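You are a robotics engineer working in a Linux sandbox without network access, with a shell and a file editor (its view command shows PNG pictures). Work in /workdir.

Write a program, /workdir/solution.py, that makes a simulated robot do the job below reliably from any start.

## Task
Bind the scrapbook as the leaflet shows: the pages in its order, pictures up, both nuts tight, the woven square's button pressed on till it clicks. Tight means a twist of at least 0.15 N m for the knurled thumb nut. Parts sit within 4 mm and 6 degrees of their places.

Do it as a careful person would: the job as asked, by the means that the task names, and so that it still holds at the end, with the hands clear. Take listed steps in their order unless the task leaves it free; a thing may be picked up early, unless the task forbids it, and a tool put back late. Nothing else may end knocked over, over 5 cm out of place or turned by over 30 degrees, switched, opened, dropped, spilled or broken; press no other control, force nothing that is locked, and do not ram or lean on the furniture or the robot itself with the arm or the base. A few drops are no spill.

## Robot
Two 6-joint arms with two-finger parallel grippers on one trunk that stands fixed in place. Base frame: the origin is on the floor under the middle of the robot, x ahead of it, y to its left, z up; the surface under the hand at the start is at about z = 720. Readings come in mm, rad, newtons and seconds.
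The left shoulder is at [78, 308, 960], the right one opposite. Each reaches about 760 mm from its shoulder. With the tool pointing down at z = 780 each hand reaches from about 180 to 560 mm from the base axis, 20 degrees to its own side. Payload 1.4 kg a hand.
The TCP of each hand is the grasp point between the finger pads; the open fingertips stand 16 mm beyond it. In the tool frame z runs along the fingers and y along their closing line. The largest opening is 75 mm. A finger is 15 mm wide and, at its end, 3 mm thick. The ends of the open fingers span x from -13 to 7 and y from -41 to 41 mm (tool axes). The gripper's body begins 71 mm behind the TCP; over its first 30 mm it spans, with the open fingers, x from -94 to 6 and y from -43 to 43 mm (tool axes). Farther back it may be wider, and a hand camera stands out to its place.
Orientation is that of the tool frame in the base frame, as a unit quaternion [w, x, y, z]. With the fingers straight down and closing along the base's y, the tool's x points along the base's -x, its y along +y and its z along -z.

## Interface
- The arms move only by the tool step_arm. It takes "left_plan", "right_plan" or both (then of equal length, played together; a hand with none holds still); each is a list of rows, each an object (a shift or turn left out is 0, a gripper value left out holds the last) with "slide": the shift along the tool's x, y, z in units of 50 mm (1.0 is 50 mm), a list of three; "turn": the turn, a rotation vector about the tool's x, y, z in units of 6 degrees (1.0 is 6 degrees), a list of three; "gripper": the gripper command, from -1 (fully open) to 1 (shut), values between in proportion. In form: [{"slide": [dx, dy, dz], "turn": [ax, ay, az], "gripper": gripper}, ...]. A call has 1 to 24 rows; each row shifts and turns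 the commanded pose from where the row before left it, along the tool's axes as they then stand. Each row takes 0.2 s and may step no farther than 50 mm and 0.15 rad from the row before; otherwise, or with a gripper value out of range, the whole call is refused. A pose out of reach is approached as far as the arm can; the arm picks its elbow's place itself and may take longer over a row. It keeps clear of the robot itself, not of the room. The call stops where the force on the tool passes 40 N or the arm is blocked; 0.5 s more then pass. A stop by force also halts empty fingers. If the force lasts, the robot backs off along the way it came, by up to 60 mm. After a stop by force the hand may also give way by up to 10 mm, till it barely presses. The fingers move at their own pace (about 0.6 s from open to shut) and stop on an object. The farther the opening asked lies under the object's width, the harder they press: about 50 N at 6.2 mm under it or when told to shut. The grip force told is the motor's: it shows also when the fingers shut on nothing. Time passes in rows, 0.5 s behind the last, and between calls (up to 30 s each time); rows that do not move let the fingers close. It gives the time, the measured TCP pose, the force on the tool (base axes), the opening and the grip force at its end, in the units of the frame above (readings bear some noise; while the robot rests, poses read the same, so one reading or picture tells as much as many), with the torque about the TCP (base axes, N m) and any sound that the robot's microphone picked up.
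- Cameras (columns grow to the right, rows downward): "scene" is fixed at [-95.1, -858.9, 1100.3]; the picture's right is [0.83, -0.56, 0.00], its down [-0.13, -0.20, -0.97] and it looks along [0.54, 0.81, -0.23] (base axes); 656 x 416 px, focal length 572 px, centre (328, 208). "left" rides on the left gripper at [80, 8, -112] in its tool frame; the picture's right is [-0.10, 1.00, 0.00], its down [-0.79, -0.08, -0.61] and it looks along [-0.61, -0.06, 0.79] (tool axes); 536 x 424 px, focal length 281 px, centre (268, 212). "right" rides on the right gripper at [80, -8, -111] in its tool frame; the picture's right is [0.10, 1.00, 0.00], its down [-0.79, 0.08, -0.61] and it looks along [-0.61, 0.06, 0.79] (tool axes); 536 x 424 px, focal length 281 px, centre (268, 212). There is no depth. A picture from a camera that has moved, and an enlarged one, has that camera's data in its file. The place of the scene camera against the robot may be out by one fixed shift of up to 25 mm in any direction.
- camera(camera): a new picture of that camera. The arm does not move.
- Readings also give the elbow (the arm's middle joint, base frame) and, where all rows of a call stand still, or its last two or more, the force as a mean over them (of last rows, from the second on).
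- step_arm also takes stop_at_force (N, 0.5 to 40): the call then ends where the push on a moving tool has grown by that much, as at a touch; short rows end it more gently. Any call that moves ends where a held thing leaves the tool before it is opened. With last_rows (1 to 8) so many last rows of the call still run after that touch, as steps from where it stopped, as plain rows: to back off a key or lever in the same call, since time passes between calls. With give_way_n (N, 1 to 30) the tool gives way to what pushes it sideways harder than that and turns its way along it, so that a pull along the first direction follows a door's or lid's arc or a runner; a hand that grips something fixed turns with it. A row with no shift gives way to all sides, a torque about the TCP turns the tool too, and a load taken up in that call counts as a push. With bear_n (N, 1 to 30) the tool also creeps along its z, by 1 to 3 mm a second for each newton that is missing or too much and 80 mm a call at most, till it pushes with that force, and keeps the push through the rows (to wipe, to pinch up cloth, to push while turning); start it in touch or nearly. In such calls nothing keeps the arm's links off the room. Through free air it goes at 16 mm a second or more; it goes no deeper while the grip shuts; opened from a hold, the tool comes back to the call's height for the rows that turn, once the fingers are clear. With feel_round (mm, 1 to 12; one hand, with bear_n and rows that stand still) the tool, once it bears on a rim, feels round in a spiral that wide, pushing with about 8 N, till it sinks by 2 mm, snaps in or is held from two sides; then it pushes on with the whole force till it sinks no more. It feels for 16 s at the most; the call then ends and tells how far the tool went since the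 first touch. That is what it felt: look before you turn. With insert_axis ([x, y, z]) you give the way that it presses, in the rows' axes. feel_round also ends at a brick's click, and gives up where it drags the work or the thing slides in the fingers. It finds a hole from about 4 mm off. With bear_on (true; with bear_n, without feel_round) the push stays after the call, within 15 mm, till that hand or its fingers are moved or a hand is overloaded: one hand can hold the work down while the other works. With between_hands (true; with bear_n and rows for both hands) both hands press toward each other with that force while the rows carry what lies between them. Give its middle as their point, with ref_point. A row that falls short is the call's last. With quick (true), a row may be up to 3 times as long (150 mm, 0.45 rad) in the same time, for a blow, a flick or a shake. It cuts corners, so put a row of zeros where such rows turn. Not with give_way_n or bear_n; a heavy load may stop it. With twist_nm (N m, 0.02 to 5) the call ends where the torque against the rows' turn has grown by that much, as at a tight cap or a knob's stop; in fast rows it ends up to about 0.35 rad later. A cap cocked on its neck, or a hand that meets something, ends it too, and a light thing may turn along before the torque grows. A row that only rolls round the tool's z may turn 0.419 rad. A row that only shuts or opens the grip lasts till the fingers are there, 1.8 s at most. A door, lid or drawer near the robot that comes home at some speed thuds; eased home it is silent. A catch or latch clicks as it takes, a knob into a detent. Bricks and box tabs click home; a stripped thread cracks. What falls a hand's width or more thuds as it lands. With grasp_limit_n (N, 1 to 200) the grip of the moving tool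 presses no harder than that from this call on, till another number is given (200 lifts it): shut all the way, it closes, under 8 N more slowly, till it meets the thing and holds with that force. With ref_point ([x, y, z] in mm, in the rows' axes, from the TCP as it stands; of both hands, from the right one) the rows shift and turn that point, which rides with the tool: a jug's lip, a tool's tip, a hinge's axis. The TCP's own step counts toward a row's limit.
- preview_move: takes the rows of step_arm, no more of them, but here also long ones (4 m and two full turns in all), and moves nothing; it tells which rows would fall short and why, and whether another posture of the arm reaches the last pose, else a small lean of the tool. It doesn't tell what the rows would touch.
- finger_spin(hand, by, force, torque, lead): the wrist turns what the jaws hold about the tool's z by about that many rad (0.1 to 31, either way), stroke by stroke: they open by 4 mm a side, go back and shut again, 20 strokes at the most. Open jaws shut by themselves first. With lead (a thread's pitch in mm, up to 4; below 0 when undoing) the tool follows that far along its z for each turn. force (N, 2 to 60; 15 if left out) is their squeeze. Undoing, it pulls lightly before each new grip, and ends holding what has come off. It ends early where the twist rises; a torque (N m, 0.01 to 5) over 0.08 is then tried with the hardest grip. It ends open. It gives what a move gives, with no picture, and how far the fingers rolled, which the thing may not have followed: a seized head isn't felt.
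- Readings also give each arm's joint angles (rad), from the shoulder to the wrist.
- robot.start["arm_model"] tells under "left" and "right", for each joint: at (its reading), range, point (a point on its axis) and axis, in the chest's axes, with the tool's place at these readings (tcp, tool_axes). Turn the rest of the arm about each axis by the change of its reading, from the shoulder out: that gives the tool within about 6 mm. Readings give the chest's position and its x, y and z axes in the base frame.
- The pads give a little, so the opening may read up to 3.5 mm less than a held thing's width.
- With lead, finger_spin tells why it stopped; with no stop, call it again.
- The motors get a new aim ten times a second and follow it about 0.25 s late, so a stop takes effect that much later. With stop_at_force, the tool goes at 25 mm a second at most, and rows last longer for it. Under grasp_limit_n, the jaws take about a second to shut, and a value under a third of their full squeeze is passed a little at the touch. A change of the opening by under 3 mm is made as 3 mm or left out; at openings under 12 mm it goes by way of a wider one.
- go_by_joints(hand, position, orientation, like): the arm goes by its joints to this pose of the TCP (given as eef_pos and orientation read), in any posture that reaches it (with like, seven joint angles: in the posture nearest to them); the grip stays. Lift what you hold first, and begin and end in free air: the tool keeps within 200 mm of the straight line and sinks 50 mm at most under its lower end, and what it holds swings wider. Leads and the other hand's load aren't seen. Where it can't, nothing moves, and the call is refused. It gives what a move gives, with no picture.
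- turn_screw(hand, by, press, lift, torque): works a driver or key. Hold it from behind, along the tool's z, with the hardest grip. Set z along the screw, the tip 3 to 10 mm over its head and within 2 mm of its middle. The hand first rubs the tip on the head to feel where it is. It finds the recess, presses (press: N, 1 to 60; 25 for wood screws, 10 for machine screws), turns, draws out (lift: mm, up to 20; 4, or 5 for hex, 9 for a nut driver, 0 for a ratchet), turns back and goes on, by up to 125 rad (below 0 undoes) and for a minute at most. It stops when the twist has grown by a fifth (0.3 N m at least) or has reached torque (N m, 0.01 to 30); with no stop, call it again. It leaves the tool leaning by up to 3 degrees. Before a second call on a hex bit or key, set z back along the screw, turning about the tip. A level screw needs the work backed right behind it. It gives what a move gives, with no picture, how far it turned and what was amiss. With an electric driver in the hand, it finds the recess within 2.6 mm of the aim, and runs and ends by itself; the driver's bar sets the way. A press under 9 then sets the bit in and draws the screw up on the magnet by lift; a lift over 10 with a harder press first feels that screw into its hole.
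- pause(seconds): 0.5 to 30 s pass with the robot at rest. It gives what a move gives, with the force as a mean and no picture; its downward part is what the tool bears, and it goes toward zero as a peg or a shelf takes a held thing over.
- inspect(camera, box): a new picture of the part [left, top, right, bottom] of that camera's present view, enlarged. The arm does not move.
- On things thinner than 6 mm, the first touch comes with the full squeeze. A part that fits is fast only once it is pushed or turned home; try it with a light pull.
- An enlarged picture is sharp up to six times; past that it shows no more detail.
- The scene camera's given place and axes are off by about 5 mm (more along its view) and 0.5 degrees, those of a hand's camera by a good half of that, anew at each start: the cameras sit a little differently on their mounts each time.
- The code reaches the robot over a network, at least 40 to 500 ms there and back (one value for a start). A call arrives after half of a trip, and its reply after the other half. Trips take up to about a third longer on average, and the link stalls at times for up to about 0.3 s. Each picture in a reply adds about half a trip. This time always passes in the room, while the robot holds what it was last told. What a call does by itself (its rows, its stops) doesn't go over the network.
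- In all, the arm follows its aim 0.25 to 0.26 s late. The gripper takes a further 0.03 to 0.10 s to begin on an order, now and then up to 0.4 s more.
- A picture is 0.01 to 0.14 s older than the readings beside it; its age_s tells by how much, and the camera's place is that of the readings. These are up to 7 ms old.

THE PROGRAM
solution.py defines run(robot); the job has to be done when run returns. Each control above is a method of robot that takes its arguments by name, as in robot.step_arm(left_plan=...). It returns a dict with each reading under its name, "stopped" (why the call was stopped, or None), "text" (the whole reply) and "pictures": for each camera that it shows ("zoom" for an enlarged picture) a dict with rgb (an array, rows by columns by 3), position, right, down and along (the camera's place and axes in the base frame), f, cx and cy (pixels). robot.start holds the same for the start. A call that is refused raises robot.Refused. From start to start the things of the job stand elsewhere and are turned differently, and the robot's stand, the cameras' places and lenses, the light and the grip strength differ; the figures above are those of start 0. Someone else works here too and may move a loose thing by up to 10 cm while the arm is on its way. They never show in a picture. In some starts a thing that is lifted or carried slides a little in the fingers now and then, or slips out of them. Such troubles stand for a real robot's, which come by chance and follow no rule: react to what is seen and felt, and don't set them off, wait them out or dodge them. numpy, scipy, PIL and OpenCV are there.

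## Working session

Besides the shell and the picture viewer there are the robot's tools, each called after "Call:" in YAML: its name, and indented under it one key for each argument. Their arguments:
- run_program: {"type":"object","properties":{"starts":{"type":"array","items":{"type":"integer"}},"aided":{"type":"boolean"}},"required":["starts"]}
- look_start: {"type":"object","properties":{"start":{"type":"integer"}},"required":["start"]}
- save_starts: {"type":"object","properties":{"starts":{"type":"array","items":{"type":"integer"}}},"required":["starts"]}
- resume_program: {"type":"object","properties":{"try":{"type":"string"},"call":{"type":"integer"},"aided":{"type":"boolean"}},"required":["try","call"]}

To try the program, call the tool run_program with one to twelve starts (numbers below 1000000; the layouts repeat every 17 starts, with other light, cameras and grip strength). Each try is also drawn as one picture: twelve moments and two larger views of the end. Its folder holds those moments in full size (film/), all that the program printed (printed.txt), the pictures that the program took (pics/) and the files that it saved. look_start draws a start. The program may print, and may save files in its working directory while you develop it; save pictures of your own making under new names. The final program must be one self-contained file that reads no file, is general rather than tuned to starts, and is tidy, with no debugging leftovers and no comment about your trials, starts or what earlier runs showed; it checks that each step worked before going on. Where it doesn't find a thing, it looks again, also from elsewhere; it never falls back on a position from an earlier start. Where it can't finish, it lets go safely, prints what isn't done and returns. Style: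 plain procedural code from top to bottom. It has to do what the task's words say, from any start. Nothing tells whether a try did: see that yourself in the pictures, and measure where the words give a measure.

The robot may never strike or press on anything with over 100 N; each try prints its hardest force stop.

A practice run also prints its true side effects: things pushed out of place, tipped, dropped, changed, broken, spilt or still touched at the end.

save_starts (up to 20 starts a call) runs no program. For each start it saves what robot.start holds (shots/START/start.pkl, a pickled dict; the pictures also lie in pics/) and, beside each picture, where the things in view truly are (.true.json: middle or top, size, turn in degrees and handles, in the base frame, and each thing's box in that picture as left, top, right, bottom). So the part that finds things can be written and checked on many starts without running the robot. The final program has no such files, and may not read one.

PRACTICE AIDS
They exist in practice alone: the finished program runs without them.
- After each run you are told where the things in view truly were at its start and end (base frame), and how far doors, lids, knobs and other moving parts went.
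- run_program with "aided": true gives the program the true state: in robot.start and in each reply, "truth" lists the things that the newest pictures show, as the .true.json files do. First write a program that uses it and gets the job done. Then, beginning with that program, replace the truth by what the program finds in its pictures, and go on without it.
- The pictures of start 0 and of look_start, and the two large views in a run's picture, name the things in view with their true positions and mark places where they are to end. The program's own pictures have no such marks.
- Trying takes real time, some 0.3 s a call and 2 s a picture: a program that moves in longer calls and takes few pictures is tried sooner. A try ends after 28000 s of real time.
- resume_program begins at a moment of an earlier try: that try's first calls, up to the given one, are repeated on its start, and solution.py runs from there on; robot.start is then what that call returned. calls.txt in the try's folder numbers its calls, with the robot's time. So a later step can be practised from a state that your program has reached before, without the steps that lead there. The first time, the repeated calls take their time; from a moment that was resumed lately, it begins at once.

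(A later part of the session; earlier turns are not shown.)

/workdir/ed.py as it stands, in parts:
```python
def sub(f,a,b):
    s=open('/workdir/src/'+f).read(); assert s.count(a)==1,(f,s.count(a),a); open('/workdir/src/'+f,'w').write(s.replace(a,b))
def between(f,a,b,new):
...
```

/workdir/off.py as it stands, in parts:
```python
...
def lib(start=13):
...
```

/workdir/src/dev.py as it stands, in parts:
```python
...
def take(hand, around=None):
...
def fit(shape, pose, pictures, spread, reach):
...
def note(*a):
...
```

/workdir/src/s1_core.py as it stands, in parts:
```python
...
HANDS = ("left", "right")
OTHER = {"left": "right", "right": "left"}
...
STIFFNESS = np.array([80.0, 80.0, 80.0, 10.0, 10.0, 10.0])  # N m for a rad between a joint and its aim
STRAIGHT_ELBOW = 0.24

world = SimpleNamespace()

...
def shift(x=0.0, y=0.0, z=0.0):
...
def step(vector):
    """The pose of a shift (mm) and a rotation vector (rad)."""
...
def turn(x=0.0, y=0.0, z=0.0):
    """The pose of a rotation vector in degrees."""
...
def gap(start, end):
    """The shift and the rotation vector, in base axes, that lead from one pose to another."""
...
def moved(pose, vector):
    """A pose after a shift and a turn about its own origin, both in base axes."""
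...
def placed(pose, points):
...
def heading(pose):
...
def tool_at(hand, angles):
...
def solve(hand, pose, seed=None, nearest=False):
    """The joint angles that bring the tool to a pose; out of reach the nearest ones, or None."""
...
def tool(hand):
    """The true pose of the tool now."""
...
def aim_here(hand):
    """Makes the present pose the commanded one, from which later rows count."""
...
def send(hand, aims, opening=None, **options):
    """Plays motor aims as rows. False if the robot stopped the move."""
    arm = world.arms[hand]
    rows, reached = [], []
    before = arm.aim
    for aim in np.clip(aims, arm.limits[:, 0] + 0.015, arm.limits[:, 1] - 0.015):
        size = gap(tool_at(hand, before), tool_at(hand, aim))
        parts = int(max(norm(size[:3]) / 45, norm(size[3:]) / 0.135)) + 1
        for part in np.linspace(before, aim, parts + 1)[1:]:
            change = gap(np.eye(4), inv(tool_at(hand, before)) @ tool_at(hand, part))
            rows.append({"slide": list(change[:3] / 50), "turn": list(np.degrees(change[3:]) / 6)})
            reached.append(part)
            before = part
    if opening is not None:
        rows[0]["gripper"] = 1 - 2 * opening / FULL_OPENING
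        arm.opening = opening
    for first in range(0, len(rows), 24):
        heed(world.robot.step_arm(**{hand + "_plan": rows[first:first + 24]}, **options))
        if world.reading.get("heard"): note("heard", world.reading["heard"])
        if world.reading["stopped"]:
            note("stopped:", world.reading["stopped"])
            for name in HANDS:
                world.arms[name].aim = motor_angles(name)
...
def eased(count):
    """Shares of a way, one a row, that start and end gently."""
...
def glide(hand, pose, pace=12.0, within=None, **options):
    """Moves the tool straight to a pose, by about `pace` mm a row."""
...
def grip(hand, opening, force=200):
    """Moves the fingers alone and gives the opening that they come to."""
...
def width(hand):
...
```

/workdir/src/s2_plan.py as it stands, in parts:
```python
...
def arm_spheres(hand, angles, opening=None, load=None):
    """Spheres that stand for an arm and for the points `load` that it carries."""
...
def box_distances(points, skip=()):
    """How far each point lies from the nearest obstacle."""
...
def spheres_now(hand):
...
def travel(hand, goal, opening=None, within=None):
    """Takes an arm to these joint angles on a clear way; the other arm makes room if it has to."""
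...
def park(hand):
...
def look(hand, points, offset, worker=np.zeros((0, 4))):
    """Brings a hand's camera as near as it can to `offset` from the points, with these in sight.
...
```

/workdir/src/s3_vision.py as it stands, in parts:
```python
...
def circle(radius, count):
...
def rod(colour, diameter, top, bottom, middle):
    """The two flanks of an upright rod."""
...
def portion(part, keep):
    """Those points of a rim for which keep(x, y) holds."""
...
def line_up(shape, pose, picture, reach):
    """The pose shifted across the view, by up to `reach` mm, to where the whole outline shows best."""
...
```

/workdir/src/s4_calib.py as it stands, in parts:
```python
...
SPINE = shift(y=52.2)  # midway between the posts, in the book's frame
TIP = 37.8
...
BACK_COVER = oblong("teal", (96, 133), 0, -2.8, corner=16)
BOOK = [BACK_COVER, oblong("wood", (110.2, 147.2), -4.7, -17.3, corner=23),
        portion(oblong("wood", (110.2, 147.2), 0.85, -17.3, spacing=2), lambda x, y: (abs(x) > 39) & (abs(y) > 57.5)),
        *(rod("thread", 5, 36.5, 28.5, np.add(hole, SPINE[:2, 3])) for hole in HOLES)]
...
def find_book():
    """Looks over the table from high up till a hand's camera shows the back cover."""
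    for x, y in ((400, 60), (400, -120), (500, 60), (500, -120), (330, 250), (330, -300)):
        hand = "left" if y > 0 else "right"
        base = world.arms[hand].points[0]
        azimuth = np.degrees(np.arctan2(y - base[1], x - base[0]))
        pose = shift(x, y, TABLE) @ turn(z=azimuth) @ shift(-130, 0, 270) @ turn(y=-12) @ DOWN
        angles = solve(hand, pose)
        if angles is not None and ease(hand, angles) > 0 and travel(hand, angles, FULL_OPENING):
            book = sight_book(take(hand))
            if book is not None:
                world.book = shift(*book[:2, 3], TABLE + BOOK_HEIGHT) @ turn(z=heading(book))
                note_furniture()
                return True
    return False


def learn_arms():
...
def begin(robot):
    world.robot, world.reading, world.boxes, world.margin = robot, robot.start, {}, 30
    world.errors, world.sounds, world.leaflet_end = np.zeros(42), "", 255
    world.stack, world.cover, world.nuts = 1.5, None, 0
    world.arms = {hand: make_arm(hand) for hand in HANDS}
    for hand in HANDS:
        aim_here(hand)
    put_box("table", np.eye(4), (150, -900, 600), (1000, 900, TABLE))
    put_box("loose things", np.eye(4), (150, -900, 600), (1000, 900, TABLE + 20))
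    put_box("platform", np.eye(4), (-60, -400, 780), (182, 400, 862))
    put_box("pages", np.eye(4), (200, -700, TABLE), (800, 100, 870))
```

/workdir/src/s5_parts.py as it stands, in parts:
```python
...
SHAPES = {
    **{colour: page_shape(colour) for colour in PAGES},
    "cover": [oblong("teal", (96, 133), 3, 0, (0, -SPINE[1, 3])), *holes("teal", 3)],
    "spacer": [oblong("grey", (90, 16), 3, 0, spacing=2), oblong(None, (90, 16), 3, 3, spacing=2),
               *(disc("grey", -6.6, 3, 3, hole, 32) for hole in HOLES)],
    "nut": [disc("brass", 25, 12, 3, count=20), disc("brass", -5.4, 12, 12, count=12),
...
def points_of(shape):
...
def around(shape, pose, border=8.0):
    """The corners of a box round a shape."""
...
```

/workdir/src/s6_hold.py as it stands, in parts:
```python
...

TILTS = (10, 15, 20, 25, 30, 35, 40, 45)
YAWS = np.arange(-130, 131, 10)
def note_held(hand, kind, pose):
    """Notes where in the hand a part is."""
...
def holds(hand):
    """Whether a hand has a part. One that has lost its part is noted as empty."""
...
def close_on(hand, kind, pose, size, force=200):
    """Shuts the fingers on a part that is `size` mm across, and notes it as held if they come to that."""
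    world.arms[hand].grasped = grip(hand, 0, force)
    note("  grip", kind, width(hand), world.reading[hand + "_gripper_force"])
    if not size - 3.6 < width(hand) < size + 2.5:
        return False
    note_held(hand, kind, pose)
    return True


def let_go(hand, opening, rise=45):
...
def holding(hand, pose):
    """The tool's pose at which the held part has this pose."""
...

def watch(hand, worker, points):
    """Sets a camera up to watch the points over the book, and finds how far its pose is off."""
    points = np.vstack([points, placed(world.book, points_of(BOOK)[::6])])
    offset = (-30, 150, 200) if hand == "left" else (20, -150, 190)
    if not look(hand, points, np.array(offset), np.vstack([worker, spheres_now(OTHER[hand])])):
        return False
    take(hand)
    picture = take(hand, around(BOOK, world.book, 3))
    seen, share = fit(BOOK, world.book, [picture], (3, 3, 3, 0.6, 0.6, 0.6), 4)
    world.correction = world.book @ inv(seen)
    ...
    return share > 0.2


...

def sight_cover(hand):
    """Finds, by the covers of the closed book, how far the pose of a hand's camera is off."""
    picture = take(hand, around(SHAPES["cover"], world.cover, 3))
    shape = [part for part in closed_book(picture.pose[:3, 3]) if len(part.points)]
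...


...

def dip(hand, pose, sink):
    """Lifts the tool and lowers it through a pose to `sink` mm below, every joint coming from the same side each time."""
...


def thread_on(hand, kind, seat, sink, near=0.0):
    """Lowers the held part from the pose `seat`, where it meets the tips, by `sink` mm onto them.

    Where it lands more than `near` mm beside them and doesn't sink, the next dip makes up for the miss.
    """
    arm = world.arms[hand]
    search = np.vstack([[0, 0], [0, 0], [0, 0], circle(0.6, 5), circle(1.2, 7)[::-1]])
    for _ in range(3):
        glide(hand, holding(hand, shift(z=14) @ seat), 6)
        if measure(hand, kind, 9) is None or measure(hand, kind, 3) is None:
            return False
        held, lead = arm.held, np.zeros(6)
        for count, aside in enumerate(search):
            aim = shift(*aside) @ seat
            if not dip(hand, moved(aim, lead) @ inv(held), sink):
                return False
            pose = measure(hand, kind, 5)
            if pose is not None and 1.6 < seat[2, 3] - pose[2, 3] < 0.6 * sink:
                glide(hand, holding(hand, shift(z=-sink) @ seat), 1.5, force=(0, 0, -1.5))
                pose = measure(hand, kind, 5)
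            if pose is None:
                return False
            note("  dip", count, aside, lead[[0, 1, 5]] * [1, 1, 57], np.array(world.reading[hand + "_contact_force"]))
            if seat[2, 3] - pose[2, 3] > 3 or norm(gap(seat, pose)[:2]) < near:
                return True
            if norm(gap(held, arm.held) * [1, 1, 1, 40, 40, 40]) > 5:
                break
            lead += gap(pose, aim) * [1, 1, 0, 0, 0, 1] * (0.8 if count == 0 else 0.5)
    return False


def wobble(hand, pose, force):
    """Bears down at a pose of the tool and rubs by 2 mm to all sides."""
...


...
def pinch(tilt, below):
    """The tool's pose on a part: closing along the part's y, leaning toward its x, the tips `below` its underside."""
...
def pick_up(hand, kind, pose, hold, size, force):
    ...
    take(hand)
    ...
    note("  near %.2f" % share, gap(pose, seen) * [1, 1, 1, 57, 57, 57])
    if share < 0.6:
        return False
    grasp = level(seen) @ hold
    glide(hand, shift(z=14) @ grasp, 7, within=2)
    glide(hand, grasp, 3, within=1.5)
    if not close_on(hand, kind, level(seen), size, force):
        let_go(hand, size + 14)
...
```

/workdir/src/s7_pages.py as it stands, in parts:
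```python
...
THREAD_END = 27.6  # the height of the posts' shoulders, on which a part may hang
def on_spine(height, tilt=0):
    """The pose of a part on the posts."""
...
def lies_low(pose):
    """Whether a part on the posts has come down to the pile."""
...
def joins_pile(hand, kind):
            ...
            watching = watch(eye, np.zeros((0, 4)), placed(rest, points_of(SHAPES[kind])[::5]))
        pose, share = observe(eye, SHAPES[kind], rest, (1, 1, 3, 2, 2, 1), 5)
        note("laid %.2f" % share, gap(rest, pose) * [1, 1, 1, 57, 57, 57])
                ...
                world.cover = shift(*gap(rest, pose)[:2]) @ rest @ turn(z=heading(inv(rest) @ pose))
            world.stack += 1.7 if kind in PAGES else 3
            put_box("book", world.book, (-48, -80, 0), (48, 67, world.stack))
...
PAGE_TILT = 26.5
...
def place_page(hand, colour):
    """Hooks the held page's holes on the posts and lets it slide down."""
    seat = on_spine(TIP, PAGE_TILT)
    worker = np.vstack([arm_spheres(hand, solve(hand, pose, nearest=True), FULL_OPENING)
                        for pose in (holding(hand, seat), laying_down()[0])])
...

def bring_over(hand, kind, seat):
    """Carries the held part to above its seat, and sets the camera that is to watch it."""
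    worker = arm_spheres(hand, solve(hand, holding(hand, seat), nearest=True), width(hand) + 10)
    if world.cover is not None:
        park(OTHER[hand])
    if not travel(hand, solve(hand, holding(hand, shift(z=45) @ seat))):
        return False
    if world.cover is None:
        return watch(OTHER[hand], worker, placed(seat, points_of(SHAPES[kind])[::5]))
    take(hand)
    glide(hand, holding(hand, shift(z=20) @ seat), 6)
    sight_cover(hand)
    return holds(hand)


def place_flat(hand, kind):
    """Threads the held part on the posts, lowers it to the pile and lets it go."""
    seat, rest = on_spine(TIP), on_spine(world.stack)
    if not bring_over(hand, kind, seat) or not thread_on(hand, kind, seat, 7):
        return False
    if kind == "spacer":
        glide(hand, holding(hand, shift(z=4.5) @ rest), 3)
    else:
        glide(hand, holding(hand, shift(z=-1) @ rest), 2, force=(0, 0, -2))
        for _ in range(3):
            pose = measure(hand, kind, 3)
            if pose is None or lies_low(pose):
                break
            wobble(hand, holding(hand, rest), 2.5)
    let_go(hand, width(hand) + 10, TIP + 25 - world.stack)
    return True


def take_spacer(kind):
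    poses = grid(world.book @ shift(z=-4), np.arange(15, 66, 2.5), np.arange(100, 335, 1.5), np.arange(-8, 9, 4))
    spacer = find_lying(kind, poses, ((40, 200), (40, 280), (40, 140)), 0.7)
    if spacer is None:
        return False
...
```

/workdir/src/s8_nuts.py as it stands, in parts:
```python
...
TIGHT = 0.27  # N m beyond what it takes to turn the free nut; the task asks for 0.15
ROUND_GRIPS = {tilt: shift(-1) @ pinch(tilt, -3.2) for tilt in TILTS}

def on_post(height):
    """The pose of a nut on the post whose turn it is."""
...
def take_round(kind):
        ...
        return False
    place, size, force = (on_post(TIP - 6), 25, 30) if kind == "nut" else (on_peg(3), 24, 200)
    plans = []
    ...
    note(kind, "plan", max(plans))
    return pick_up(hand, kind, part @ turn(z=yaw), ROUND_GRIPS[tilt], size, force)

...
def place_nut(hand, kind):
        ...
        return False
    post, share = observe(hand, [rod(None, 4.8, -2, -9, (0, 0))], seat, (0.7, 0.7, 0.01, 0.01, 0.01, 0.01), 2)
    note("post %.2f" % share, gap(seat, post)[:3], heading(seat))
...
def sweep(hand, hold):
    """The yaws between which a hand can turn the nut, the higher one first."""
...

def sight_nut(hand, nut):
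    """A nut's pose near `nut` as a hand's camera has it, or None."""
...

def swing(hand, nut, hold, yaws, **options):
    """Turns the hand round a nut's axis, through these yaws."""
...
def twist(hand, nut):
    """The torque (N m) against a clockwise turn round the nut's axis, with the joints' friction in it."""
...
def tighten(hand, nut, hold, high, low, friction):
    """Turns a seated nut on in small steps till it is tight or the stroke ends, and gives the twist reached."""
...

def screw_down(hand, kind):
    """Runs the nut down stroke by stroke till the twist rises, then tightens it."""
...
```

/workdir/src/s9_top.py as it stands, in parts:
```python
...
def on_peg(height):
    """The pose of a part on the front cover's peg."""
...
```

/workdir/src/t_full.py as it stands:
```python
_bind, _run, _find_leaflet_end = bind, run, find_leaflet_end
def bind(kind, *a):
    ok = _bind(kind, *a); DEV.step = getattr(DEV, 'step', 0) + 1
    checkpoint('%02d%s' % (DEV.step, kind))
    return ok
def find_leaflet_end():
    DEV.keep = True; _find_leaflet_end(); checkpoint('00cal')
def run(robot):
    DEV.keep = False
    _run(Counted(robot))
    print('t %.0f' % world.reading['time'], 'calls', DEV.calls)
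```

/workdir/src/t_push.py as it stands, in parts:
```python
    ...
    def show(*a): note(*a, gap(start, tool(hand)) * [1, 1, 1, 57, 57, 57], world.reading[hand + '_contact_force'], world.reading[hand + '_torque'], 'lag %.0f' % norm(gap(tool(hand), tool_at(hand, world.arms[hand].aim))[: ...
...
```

```bash
cd /workdir && cat > /tmp/e1.py <<'EOF'
import sys; sys.path.insert(0,'/workdir')
from ed import *
# 1 rounding
between('s1_core.py','    rows, reached = [], []\n','    if opening is not None:\n        rows[0]','''    rows, reached = [], []
    before, told = arm.aim, tool_at(hand, arm.aim)
    for aim in np.clip(aims, arm.limits[:, 0] + 0.015, arm.limits[:, 1] - 0.015):
        size = gap(tool_at(hand, before), tool_at(hand, aim))
        parts = int(max(norm(size[:3]) / 45, norm(size[3:]) / 0.135)) + 1
        for before in np.linspace(before, aim, parts + 1)[1:]:
            row = np.round(gap(np.eye(4), inv(told) @ tool_at(hand, before)) / ROW_UNITS, 3)
            rows.append({"slide": list(row[:3]), "turn": list(row[3:])})
            reached.append(before)
            told = told @ step(row * ROW_UNITS)
''')
sub('s1_core.py','STRAIGHT_ELBOW = 0.24\n','STRAIGHT_ELBOW = 0.24\nROW_UNITS = np.repeat([50, np.radians(6)], 3)  # the robot reads rows to a thousandth of these\n')
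# 8 pile
sub('s4_calib.py','world.stack, world.cover, world.nuts = 1.5, None, 0','world.stack, world.cover, world.nuts = 1.6, None, 0')
sub('s7_pages.py','world.stack += 1.7 if','world.stack += 1.85 if')
# 4, 5, 6
between('s6_hold.py','def watch(','def dip(','''def open_book(eye):
    """The outline of the posts and, where the pile doesn't hide them from the eye, of the back cover and the jig."""
    def shows(x, y):
        way = np.linspace(0, (world.stack + 5) / eye[2], 8)[:, None]
        return ~((abs(x + way * (eye[0] - x)) < 45) & (abs(y + way * (eye[1] - y)) < 62.5)).any(0)

    return [portion(part, shows) for part in BOOK[:3]] + BOOK[3:]


def closed_book(eye):
    """The outline of the covers. Where the back one shows beyond the front one, it stands in for it.

    Once the nuts are on, what counts is the front cover's peg: then it does so only where the two merge.
    """
    front = SimpleNamespace(**vars(SHAPES["cover"][0]))
    front.points = placed(inv(world.book) @ world.cover, front.points)
    beyond = [((eye - part.points) * part.normals).sum(1) * world.stack / (eye[2] - world.stack) for part in (front, BACK_COVER)]
    merged = [(0 < gaps) & (gaps < (10 if world.nuts == 2 else np.inf)) for gaps in beyond]
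    return [portion(front, lambda x, y: ~merged[0]), portion(BACK_COVER, lambda x, y: merged[1])]


def take_bearings(hand):
    """Finds, by the book's outline, how far the pose of a hand's camera is off. False if the book doesn't show."""
    bare = world.cover is None
    picture = take(hand, around(BOOK, world.book, 3) if bare else around(SHAPES["cover"], world.cover, 8))
    eye = placed(inv(world.book), picture.pose[:3, 3])
    shape = [part for part in (open_book if bare else closed_book)(eye) if len(part.points)]
    seen, share = fit(shape, world.book, [picture], (2, 2, 2 if bare else 1, 0.5, 0.5, 0.6), 4 if bare else 6)
    world.correction = world.book @ inv(seen) if share > 0.25 else np.eye(4)
    note("  bearings %.2f" % share, hand, eye.round(), gap(world.book, seen) * [1, 1, 1, 57, 57, 57])
    return share > 0.25


def watch(hand, worker, points):
    """Sets a camera up to watch the points over the book."""
    points = np.vstack([points, placed(world.book, points_of(BOOK)[::6])])
    offset = (-30, 150, 200) if hand == "left" else (20, -150, 190)
    if not look(hand, points, np.array(offset), np.vstack([worker, spheres_now(OTHER[hand])])):
        return False
    take(hand)
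    return take_bearings(hand)


def close_up(hand, shape, pose, border):
    """An enlarged picture of a shape by the camera whose bearings were taken last."""
    picture = take(hand, around(shape, inv(world.correction) @ pose, border))
    picture.pose = world.correction @ picture.pose
    return picture


def observe(hand, shape, guesses, spread, reach):
    """A part's pose near one of the guesses as a hand's camera shows it, and the share of its outline that is seen."""
    picture = close_up(hand, shape, guesses[0], 4 + reach)
    best = None
    for guess in guesses:
        for start in (line_up(shape, guess, picture, reach), guess):
            pose, share = fit(shape, start, [picture], spread, max(1.2, reach / 4))
            if best is None or share > best[1] + 0.03:
                best = pose, share
    return best


def measure(hand, kind, reach):
    """The pose of the held part, or None: as the other hand's camera shows it or, for a round one, the hand's own.

    The part may have slid and turned between the pads, but it keeps flat to them.
    """
    held, eye = world.arms[hand].held, hand if kind in ROUND else OTHER[hand]
    if not holds(hand):
        return None
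    if eye == hand:
        take_bearings(hand)
    shape, spread = SHAPES[kind], np.r_[2, 2, 2, 0.7 + 3 * np.abs(held[1, :3])]
    pose, share = observe(eye, shape, [tool(hand) @ held], spread, reach)
    if share < (0.65 if kind == "button" else 0.74):
        note("  doubt %.2f" % share, gap(np.eye(4), inv(world.book @ SPINE) @ pose) * [1, 1, 1, 57.3, 57.3, 57.3])
        slips = [tool(hand) @ shift(z=8) @ turn(y=slip) @ shift(z=-8) @ held for slip in sorted(range(-30, 31, 6), key=abs)]
        slipped, better = observe(eye, shape, slips, spread, 14)
        if better > share + 0.03:
            pose, share = slipped, better
    note("  seen %.2f" % share, gap(np.eye(4), inv(world.book @ SPINE) @ pose) * [1, 1, 1, 57.3, 57.3, 57.3], "moved", gap(tool(hand) @ held, pose)[:3])
    if share < 0.58:
        return None
    note_held(hand, kind, pose)
    return pose


''')
sub('s6_hold.py','TILTS = (10,','ROUND = ("nut", "button")\nTILTS = (10,')
between('s6_hold.py','def thread_on(','def wobble(','''def thread_on(hand, kind, seat, sink, near=0.0):
    """Lowers the held part from the pose `seat`, where it meets the tips, by `sink` mm onto them.

    Where it lands more than `near` mm beside them and doesn't sink, the next dip makes up for the miss.
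    """
    arm, enough = world.arms[hand], 4.5 if world.cover is None else 3
    for radius in (0.6, 0.9, 1.2):
        glide(hand, holding(hand, shift(z=14) @ seat), 6)
        if measure(hand, kind, 9) is None or measure(hand, kind, 3) is None:
            return False
        held, lead = arm.held, np.zeros(6)
        for count, aside in enumerate([(0, 0), (0, 0), (0, 0), *circle(radius, 5), *circle(2 * radius, 8)[::-1]]):
            aim = shift(*aside) @ seat
            if not dip(hand, moved(aim, lead) @ inv(held), sink):
                return False
            pose = measure(hand, kind, 5)
            if pose is not None and 1.6 < seat[2, 3] - pose[2, 3] < max(enough, 0.6 * sink):
                glide(hand, holding(hand, shift(z=-sink) @ seat), 1.5, force=(0, 0, -1.5))
                pose = measure(hand, kind, 5)
            if pose is None:
                return False
            note("  dip", count, np.array(aside), lead[[0, 1, 5]] * [1, 1, 57], np.array(world.reading[hand + "_contact_force"]))
            if seat[2, 3] - pose[2, 3] > enough or norm(gap(seat, pose)[:2]) < near:
                return True
            if norm(gap(held, arm.held) * [1, 1, 1, 40, 40, 40]) > 5:
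                break
            lead += gap(pose, aim) * [1, 1, 0, 0, 0, 1] * (0.8 if count == 0 else 0.5)
    return False


''')
# 7
sub('s6_hold.py','''    if share < 0.6:
        return False
    grasp =''','''    if share < 0.6:
        sight = np.linspace(placed(pose, [0, 0, 5]), close.pose[:3, 3], 50)
        if box_distances(sight, set(world.boxes) - {"jig", "book"}).min() > 4:
            return False
        seen = pose  # the book hides it from here
    grasp =''')
sub('s7_pages.py','observe(eye, SHAPES[kind], rest, (1, 1, 3, 2, 2, 1), 5)','observe(eye, SHAPES[kind], [rest], (1, 1, 3, 2, 2, 1), 5)')
sub('s7_pages.py','seat = on_spine(TIP, PAGE_TILT)\n','seat = on_spine(TIP, PAGE_TILT) @ shift(y=-0.6)\n')
between('s7_pages.py','def bring_over(','def take_spacer(','''def bring_over(hand, kind, seat):
    """Carries the held part to above its seat, and sets the camera that is to watch it."""
    worker = arm_spheres(hand, solve(hand, holding(hand, seat), nearest=True), width(hand) + 10)
    if kind in ROUND:
        park(OTHER[hand])
    if not travel(hand, solve(hand, holding(hand, shift(z=45) @ seat))):
        return False
    if kind not in ROUND:
        return watch(OTHER[hand], worker, placed(seat, points_of(SHAPES[kind])[::5]))
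    take(hand)
    glide(hand, holding(hand, shift(z=20) @ seat), 6)
    take_bearings(hand)
    return holds(hand)


def place_flat(hand, kind):
    """Threads the held part on the posts, lowers it to the pile and lets it go."""
    seat, rest = on_spine(TIP) @ shift(y=0.5 * (kind == "spacer")), on_spine(world.stack)
    if not bring_over(hand, kind, seat) or not thread_on(hand, kind, seat, 7):
        return False
    if kind == "spacer":
        glide(hand, holding(hand, shift(z=min(4.5, THREAD_END + 2 - world.stack)) @ rest), 3)
    else:
        glide(hand, holding(hand, shift(z=-1) @ rest), 2, force=(0, 0, -2))
    for _ in range(3):
        pose = measure(hand, kind, 3)
        if pose is not None and gap(pose, seat)[2] < 3:
            glide(hand, holding(hand, shift(z=14) @ seat), 3)
            return False
        if pose is None or kind == "spacer" or lies_low(pose):
            break
        wobble(hand, holding(hand, rest), 2.5)
    let_go(hand, width(hand) + 10, TIP + 25 - world.stack)
    return True


''')
# 2, 3
sub('s8_nuts.py','{tilt: shift(-1) @ pinch(tilt, -3.2) for tilt in TILTS}','{tilt: shift((tilt - 50) / 8) @ pinch(tilt, -3.2) for tilt in TILTS}')
sub('s8_nuts.py','''    place, size, force = (on_post(TIP - 6), 25, 30) if kind == "nut" else (on_peg(3), 24, 200)''','''    place, size = (on_post(TIP - 6), 25) if kind == "nut" else (on_peg(3), 24)''')
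sub('s8_nuts.py','ROUND_GRIPS[tilt], size, force)','ROUND_GRIPS[tilt], size, 200)')
between('s8_nuts.py','    post, share = observe(hand, [rod','        return False\n    let_go(hand, 36, 30)\n    put_box','''    flanks = [rod(None, 4.8, -2, -9, (0, 0))]
    post, share = fit(flanks, seat, [close_up(hand, flanks, seat, 6)], (0.7, 0.7, 0.01, 0.01, 0.01, 0.01), 2)
    note("post %.2f" % share, gap(seat, post)[:3], heading(seat))
    if not thread_on(hand, kind, shift(*gap(seat, post)[:2]) @ seat if share > 0.3 else seat, 8):
''')
between('s8_nuts.py','def sight_nut(','def swing(','''def grip_nut(hand, nut, hold, force):
    """Sights the nut near `nut` and grips it with the tool at `hold` on it. Gives its pose as the arm has it, or None."""
    for rise in (0, 8, 25, 8):
        if rise:
            grip(hand, 36)
            glide(hand, shift(z=rise) @ nut @ hold, 3)
        world.correction = np.eye(4)
        pose, share = observe(hand, SHAPES["nut"], [nut], (1.5, 1.5, 1.5, 1, 1, 0.01), 8 if rise else 4)
        note("  nut %.2f" % share, gap(world.book @ SPINE, pose) * [1, 1, 1, 57, 57, 57])
        if share > 0.6:
            nut = shift(*pose[:3, 3]) @ turn(z=heading(world.book))
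            glide(hand, nut @ hold, 3, within=1.5)
            if grip(hand, 0, force) > 20:
                return nut
            note("  missed", width(hand))
    return None


''')
between('s8_nuts.py','def screw_down(',None,'''def nut_sits(hand):
    """Whether a hand's camera shows the nut down on the front cover."""
    take_bearings(hand)
    pose, share = observe(hand, SHAPES["nut"], [on_post(world.stack)], (1, 1, 1.5, 1, 1, 0.01), 4)
    note("nut end %.2f" % share, gap(on_post(world.stack), pose) * [1, 1, 1, 57, 57, 57])
    return share > 0.5 and gap(on_post(world.stack), pose)[2] < 1.6


def screw_down(hand, kind):
    """Runs the nut down stroke by stroke till the twist rises, then tightens it."""
    plans = [(*sweep(other, hold), other, tilt) for other, (tilt, hold) in product(HANDS, ROUND_GRIPS.items())]
    high, low, hand, tilt = max(plans, key=lambda plan: plan[0] - plan[1] - plan[3] + 4 * (plan[2] == hand))
    note("turning", hand, tilt, high, low)
    hold, nut = ROUND_GRIPS[tilt], on_post(TIP - 5)
    above = shift(z=25) @ nut @ turn(z=high) @ hold
    park(OTHER[hand])
    if high - low < 20 or not travel(hand, solve(hand, above), 36):
        return False
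    take(hand)
    seated, idle = False, [0.07]
    for _ in range(11 * 360 // (high - low)):
        nut, reached = grip_nut(hand, nut, turn(z=high) @ hold, 200 if seated else 25), 0
        if nut is None:
            break
        if seated:
            reached = tighten(hand, nut, hold, high, low, np.median(idle))
            seated = reached > TIGHT / 2
        elif swing(hand, nut, hold, high + (low - high) * eased((high - low) // 6), force=(0, 0, -2.5), twist_nm=0.1):
            idle.append(twist(hand, nut))
            seated = idle[-1] > np.median(idle) + 0.12
            note("stroke twist %.3f" % idle[-1], world.reading[hand + "_contact_force"], gap(nut, tool(hand) @ inv(hold))[:3], width(hand))
        else:
            seated = True
        if reached >= TIGHT:
            let_go(hand, 36, 30)
            if nut_sits(hand):
                world.nuts += 1
                print(f"Nut {world.nuts} is tight: {reached:.2f} N m.")
                return True
        aim_here(hand)
        grip(hand, 36)
        yaw = heading(inv(nut) @ tool(hand) @ inv(hold))
        swing(hand, shift(z=25 * (reached >= TIGHT)) @ nut, hold, yaw + (high - yaw) * eased(int(abs(high - yaw) / 6.5) + 1))
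    let_go(hand, 36, 30)
    return False


''')
sub('s9_top.py','        sight_cover(hand)\n        pose, share = observe(hand, SHAPES[kind], on_peg(height),','        take_bearings(hand)\n        pose, share = observe(hand, SHAPES[kind], [on_peg(height)],')
EOF
python3 /tmp/e1.py && ./mk.sh t_full.py && python3 chk.py; tail -c 300 src/s8_nuts.py; head -3 src/s9_top.py; grep -n "sight_cover\|sight_nut" src/s*.py; cat x10.py | head -20
```

```text
undefined set()
unused ['resume']
               return True
        aim_here(hand)
        grip(hand, 36)
        yaw = heading(inv(nut) @ tool(hand) @ inv(hold))
        swing(hand, shift(z=25 * (reached >= TIGHT)) @ nut, hold, yaw + (high - yaw) * eased(int(abs(high - yaw) / 6.5) + 1))
    let_go(hand, 36, 30)
    return False


# ---------------------------------------------------------------- woven square and button

def on_peg(height):
from off import *
import time
g=lib(0); globals().update(g); w=g['world']
L={0:((395,-133),(311,-205),(476,-212),(560,172)),1:((345,-83),(259,16),(558,247),(465,230)),2:((495,-33),(598,-125),(701,245),(572,0)),3:((395,67),(285,16),(506,179),(284,265)),
4:((445,-83),(291,234),(351,-10),(352,118)),5:((445,67),(364,67),(550,20),(374,256)),6:((495,-33),(375,227),(392,-112),(614,121)),7:((445,-33),(393,-144),(488,-179),(408,137)),
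8:((445,-83),(307,-38),(463,259),(299,124)),9:((445,17),(326,57),(374,363),(401,170)),10:((445,-83),(380,-203),(647,225),(530,-9)),11:((495,-33),(411,201),(580,-126),(345,73)),
12:((495,17),(344,124),(351,-96),(450,189)),13:((445,17),(319,22),(528,-54),(351,89)),14:((445,-83),(326,269),(694,161),(601,152)),15:((495,17),(485,135),(550,-80),(600,-63)),16:((495,-83),(572,-48),(572,-48),(374,70))}
if __name__=='__main__':
  for s,(B,n1,n2,b) in L.items():
    w.boxes={}; put_box("table", np.eye(4), (150, -900, 600), (1000, 900, TABLE)); put_box("platform", np.eye(4), (-60, -400, 780), (182, 400, 862))
    w.book=shift(*B,738); note_furniture(); w.boxes.pop('pages'); put_box('book',w.book,(-48,-80,0),(48,67,38)); w.stack=28
    out=[]
    for n in (n1,n2):
        for post in HOLES:
            t=time.time(); p=plan_nut(shift(*n,720),[post])
            out.append('none' if p is None else '%.2f %s t%.0f y%.0f %s'%(p[0],p[1][0],np.degrees(np.arccos(-p[2][2,2])),heading(p[3]),list(map(int,sweep(p[1],on_post(post,28),p[2])))))
    print(s,' | '.join(out),'%.1fs'%(time.time()-t))
```

```bash
cd /workdir && cat > /tmp/e2.py <<'EOF'
import sys; sys.path.insert(0,'/workdir')
from ed import *
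sub('s7_pages.py','shift(z=min(4.5, THREAD_END + 2 - world.stack)) @ rest','shift(z=4.5) @ rest')
sub('s6_hold.py','if not size - 3.6 < width(hand) < size + 2.5:','if not max(size - 4.5, 0.3 * size) < width(hand) < size + 2.5:')
sub('s8_nuts.py','''def nut_sits(hand):
    """Whether a hand's camera shows the nut down on the front cover."""''','''def stands_off(hand):
    """Whether a hand's camera shows a gap between the nut and the front cover."""''')
sub('s8_nuts.py','return share > 0.5 and gap(on_post(world.stack), pose)[2] < 1.6','return share > 0.5 and gap(on_post(world.stack), pose)[2] > 1.6')
sub('s8_nuts.py','if nut_sits(hand):','if not stands_off(hand):')
EOF
python3 /tmp/e2.py && ./mk.sh t_full.py && python3 chk.py; grep -h "grip button" runs/032*/notes.txt; (python3 x12.py 0 1 2 3 4 5 6 7 8 > /tmp/a.txt & python3 x12.py 9 10 11 12 13 14 15 16 > /tmp/b.txt; wait); cat /tmp/a.txt /tmp/b.txt
python3 - <<'EOF'
from off import *
g=lib(0)
for t,h in g['ROUND_GRIPS'].items():
    print(t, g['placed'](h,[[-3,0,16],[7,0,16],[-11,0,3],[7,0,3],[0,0,0]])[:,[0,2]].round(1).tolist())
EOF
```

```text
undefined set()
unused ['resume']
2191 p249   grip button 22.0 54.2
1857 p245   grip button 22.5 56.6
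2112 p283   grip button 22.8 55.5
2172 p372   grip button 22.5 57.1
2443 p406   grip button 22.3 54.3
1952 p274   grip button 22.0 58.0
0 0.54 right 130 t10 | 0.90 right 0 t10 | [60 -60 left t10] | 0.54 right 130 t10 | 0.90 right 0 t10 | [60 -60 right t10] | 0.38 left -60 t30 25s
1 0.82 right 90 t10 | 0.80 left 50 t10 | [60 -60 left t10] | 0.82 right 90 t10 | 0.80 left 50 t10 | [60 -60 left t10] | 0.85 left 30 t15 22s
2 0.51 right 20 t25 | 0.31 left -30 t45 | [60 -60 left t10] | 0.46 right 40 t30 | 0.31 left -30 t45 | [30 -90 left t25] | 0.27 right 0 t30 29s
3 0.90 left -70 t10 | 0.88 left -100 t10 | [60 -60 left t10] | 0.90 left -70 t10 | 0.88 left -100 t10 | [60 -60 left t10] | 0.90 left 70 t10 23s
4 0.71 left -60 t10 | 0.90 right -10 t10 | [60 -60 left t10] | 0.55 left 70 t20 | 0.61 right -10 t10 | [60 -60 right t10] | 0.85 right 50 t15 23s
5 0.55 left 0 t20 | 0.51 left -10 t25 | [60 -60 left t10] | 0.55 left 0 t20 | 0.51 left -10 t25 | [60 -60 left t10] | 0.90 left 0 t10 27s
6 0.59 left 10 t15 | 0.59 left -50 t15 | [60 -60 left t10] | 0.51 left 10 t25 | 0.51 left -10 t25 | [30 -90 left t25] | 0.40 left -20 t25 28s
7 0.82 right -80 t10 | 0.82 right 90 t10 | [60 -60 left t10] | 0.55 right 60 t20 | 0.55 right 90 t20 | [60 -60 left t10] | 0.78 left 0 t20 23s
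8 0.90 right 50 t10 | 0.71 left 80 t10 | [60 -60 left t10] | 0.61 right 50 t10 | 0.55 left 90 t20 | [60 -60 right t10] | 0.90 right 50 t10 22s
9 0.90 left -40 t10 | 0.90 left 40 t10 | [60 -60 left t10] | 0.89 left -40 t10 | 0.89 left 40 t10 | [60 -60 left t10] | 0.85 left 0 t15 25s
10 0.90 right -20 t10 | 0.37 left -50 t35 | [60 -60 left t10] | 0.61 right -20 t10 | 0.37 left -50 t35 | [60 -60 right t10] | 0.60 right 30 t20 28s
11 0.59 left -90 t15 | 0.55 right 20 t20 | [60 -60 left t10] | 0.51 left -90 t25 | 0.46 right 80 t30 | [30 -90 left t25] | 0.80 right 30 t20 29s
12 0.90 left -10 t10 | 0.90 left 50 t10 | [60 -60 left t10] | 0.55 left -30 t20 | 0.55 left -30 t20 | [50 -70 left t15] | 0.67 left 0 t20 28s
13 0.90 left -40 t10 | 0.58 right 30 t15 | [60 -60 left t10] | 0.89 left -40 t10 | 0.50 right 10 t25 | [60 -60 left t10] | 0.85 right 60 t15 24s
14 0.71 left -40 t10 | 0.31 left -30 t45 | [60 -60 left t10] | 0.55 left 50 t20 | 0.31 left -30 t45 | [60 -60 right t10] | 0.42 left -40 t25 26s
15 0.80 left 20 t10 | 0.50 right -40 t25 | [60 -60 left t10] | 0.55 left 10 t20 | 0.36 right 90 t35 | [50 -70 left t15] | 0.38 right 20 t30 28s
16 0.50 right 0 t25 | 0.50 right 0 t25 | [60 -60 right t10] | 0.47 right 0 t25 | 0.47 right 0 t25 | [90 -30 right t25] | 0.85 right 0 t15 26s
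10 [[4.8, 4.9], [-5.0, 3.2], [10.5, 19.1], [-7.3, 16.0], [-0.9, 20.2]]
15 [[5.3, 5.8], [-4.4, 3.2], [9.6, 20.4], [-7.7, 15.8], [-1.8, 20.5]]
20 [[5.6, 6.6], [-3.8, 3.2], [8.7, 21.6], [-8.2, 15.4], [-2.6, 20.6]]
25 [[5.9, 7.4], [-3.1, 3.2], [7.7, 22.6], [-8.6, 15.0], [-3.5, 20.7]]
30 [[6.2, 8.2], [-2.5, 3.2], [6.6, 23.5], [-9.0, 14.5], [-4.4, 20.6]]
35 [[6.3, 8.9], [-1.9, 3.2], [5.4, 24.2], [-9.3, 13.8], [-5.3, 20.3]]
40 [[6.4, 9.6], [-1.2, 3.2], [4.2, 24.7], [-9.6, 13.2], [-6.2, 20.0]]
45 [[6.4, 10.3], [-0.6, 3.2], [2.9, 25.1], [-9.8, 12.4], [-7.0, 19.5]]
```

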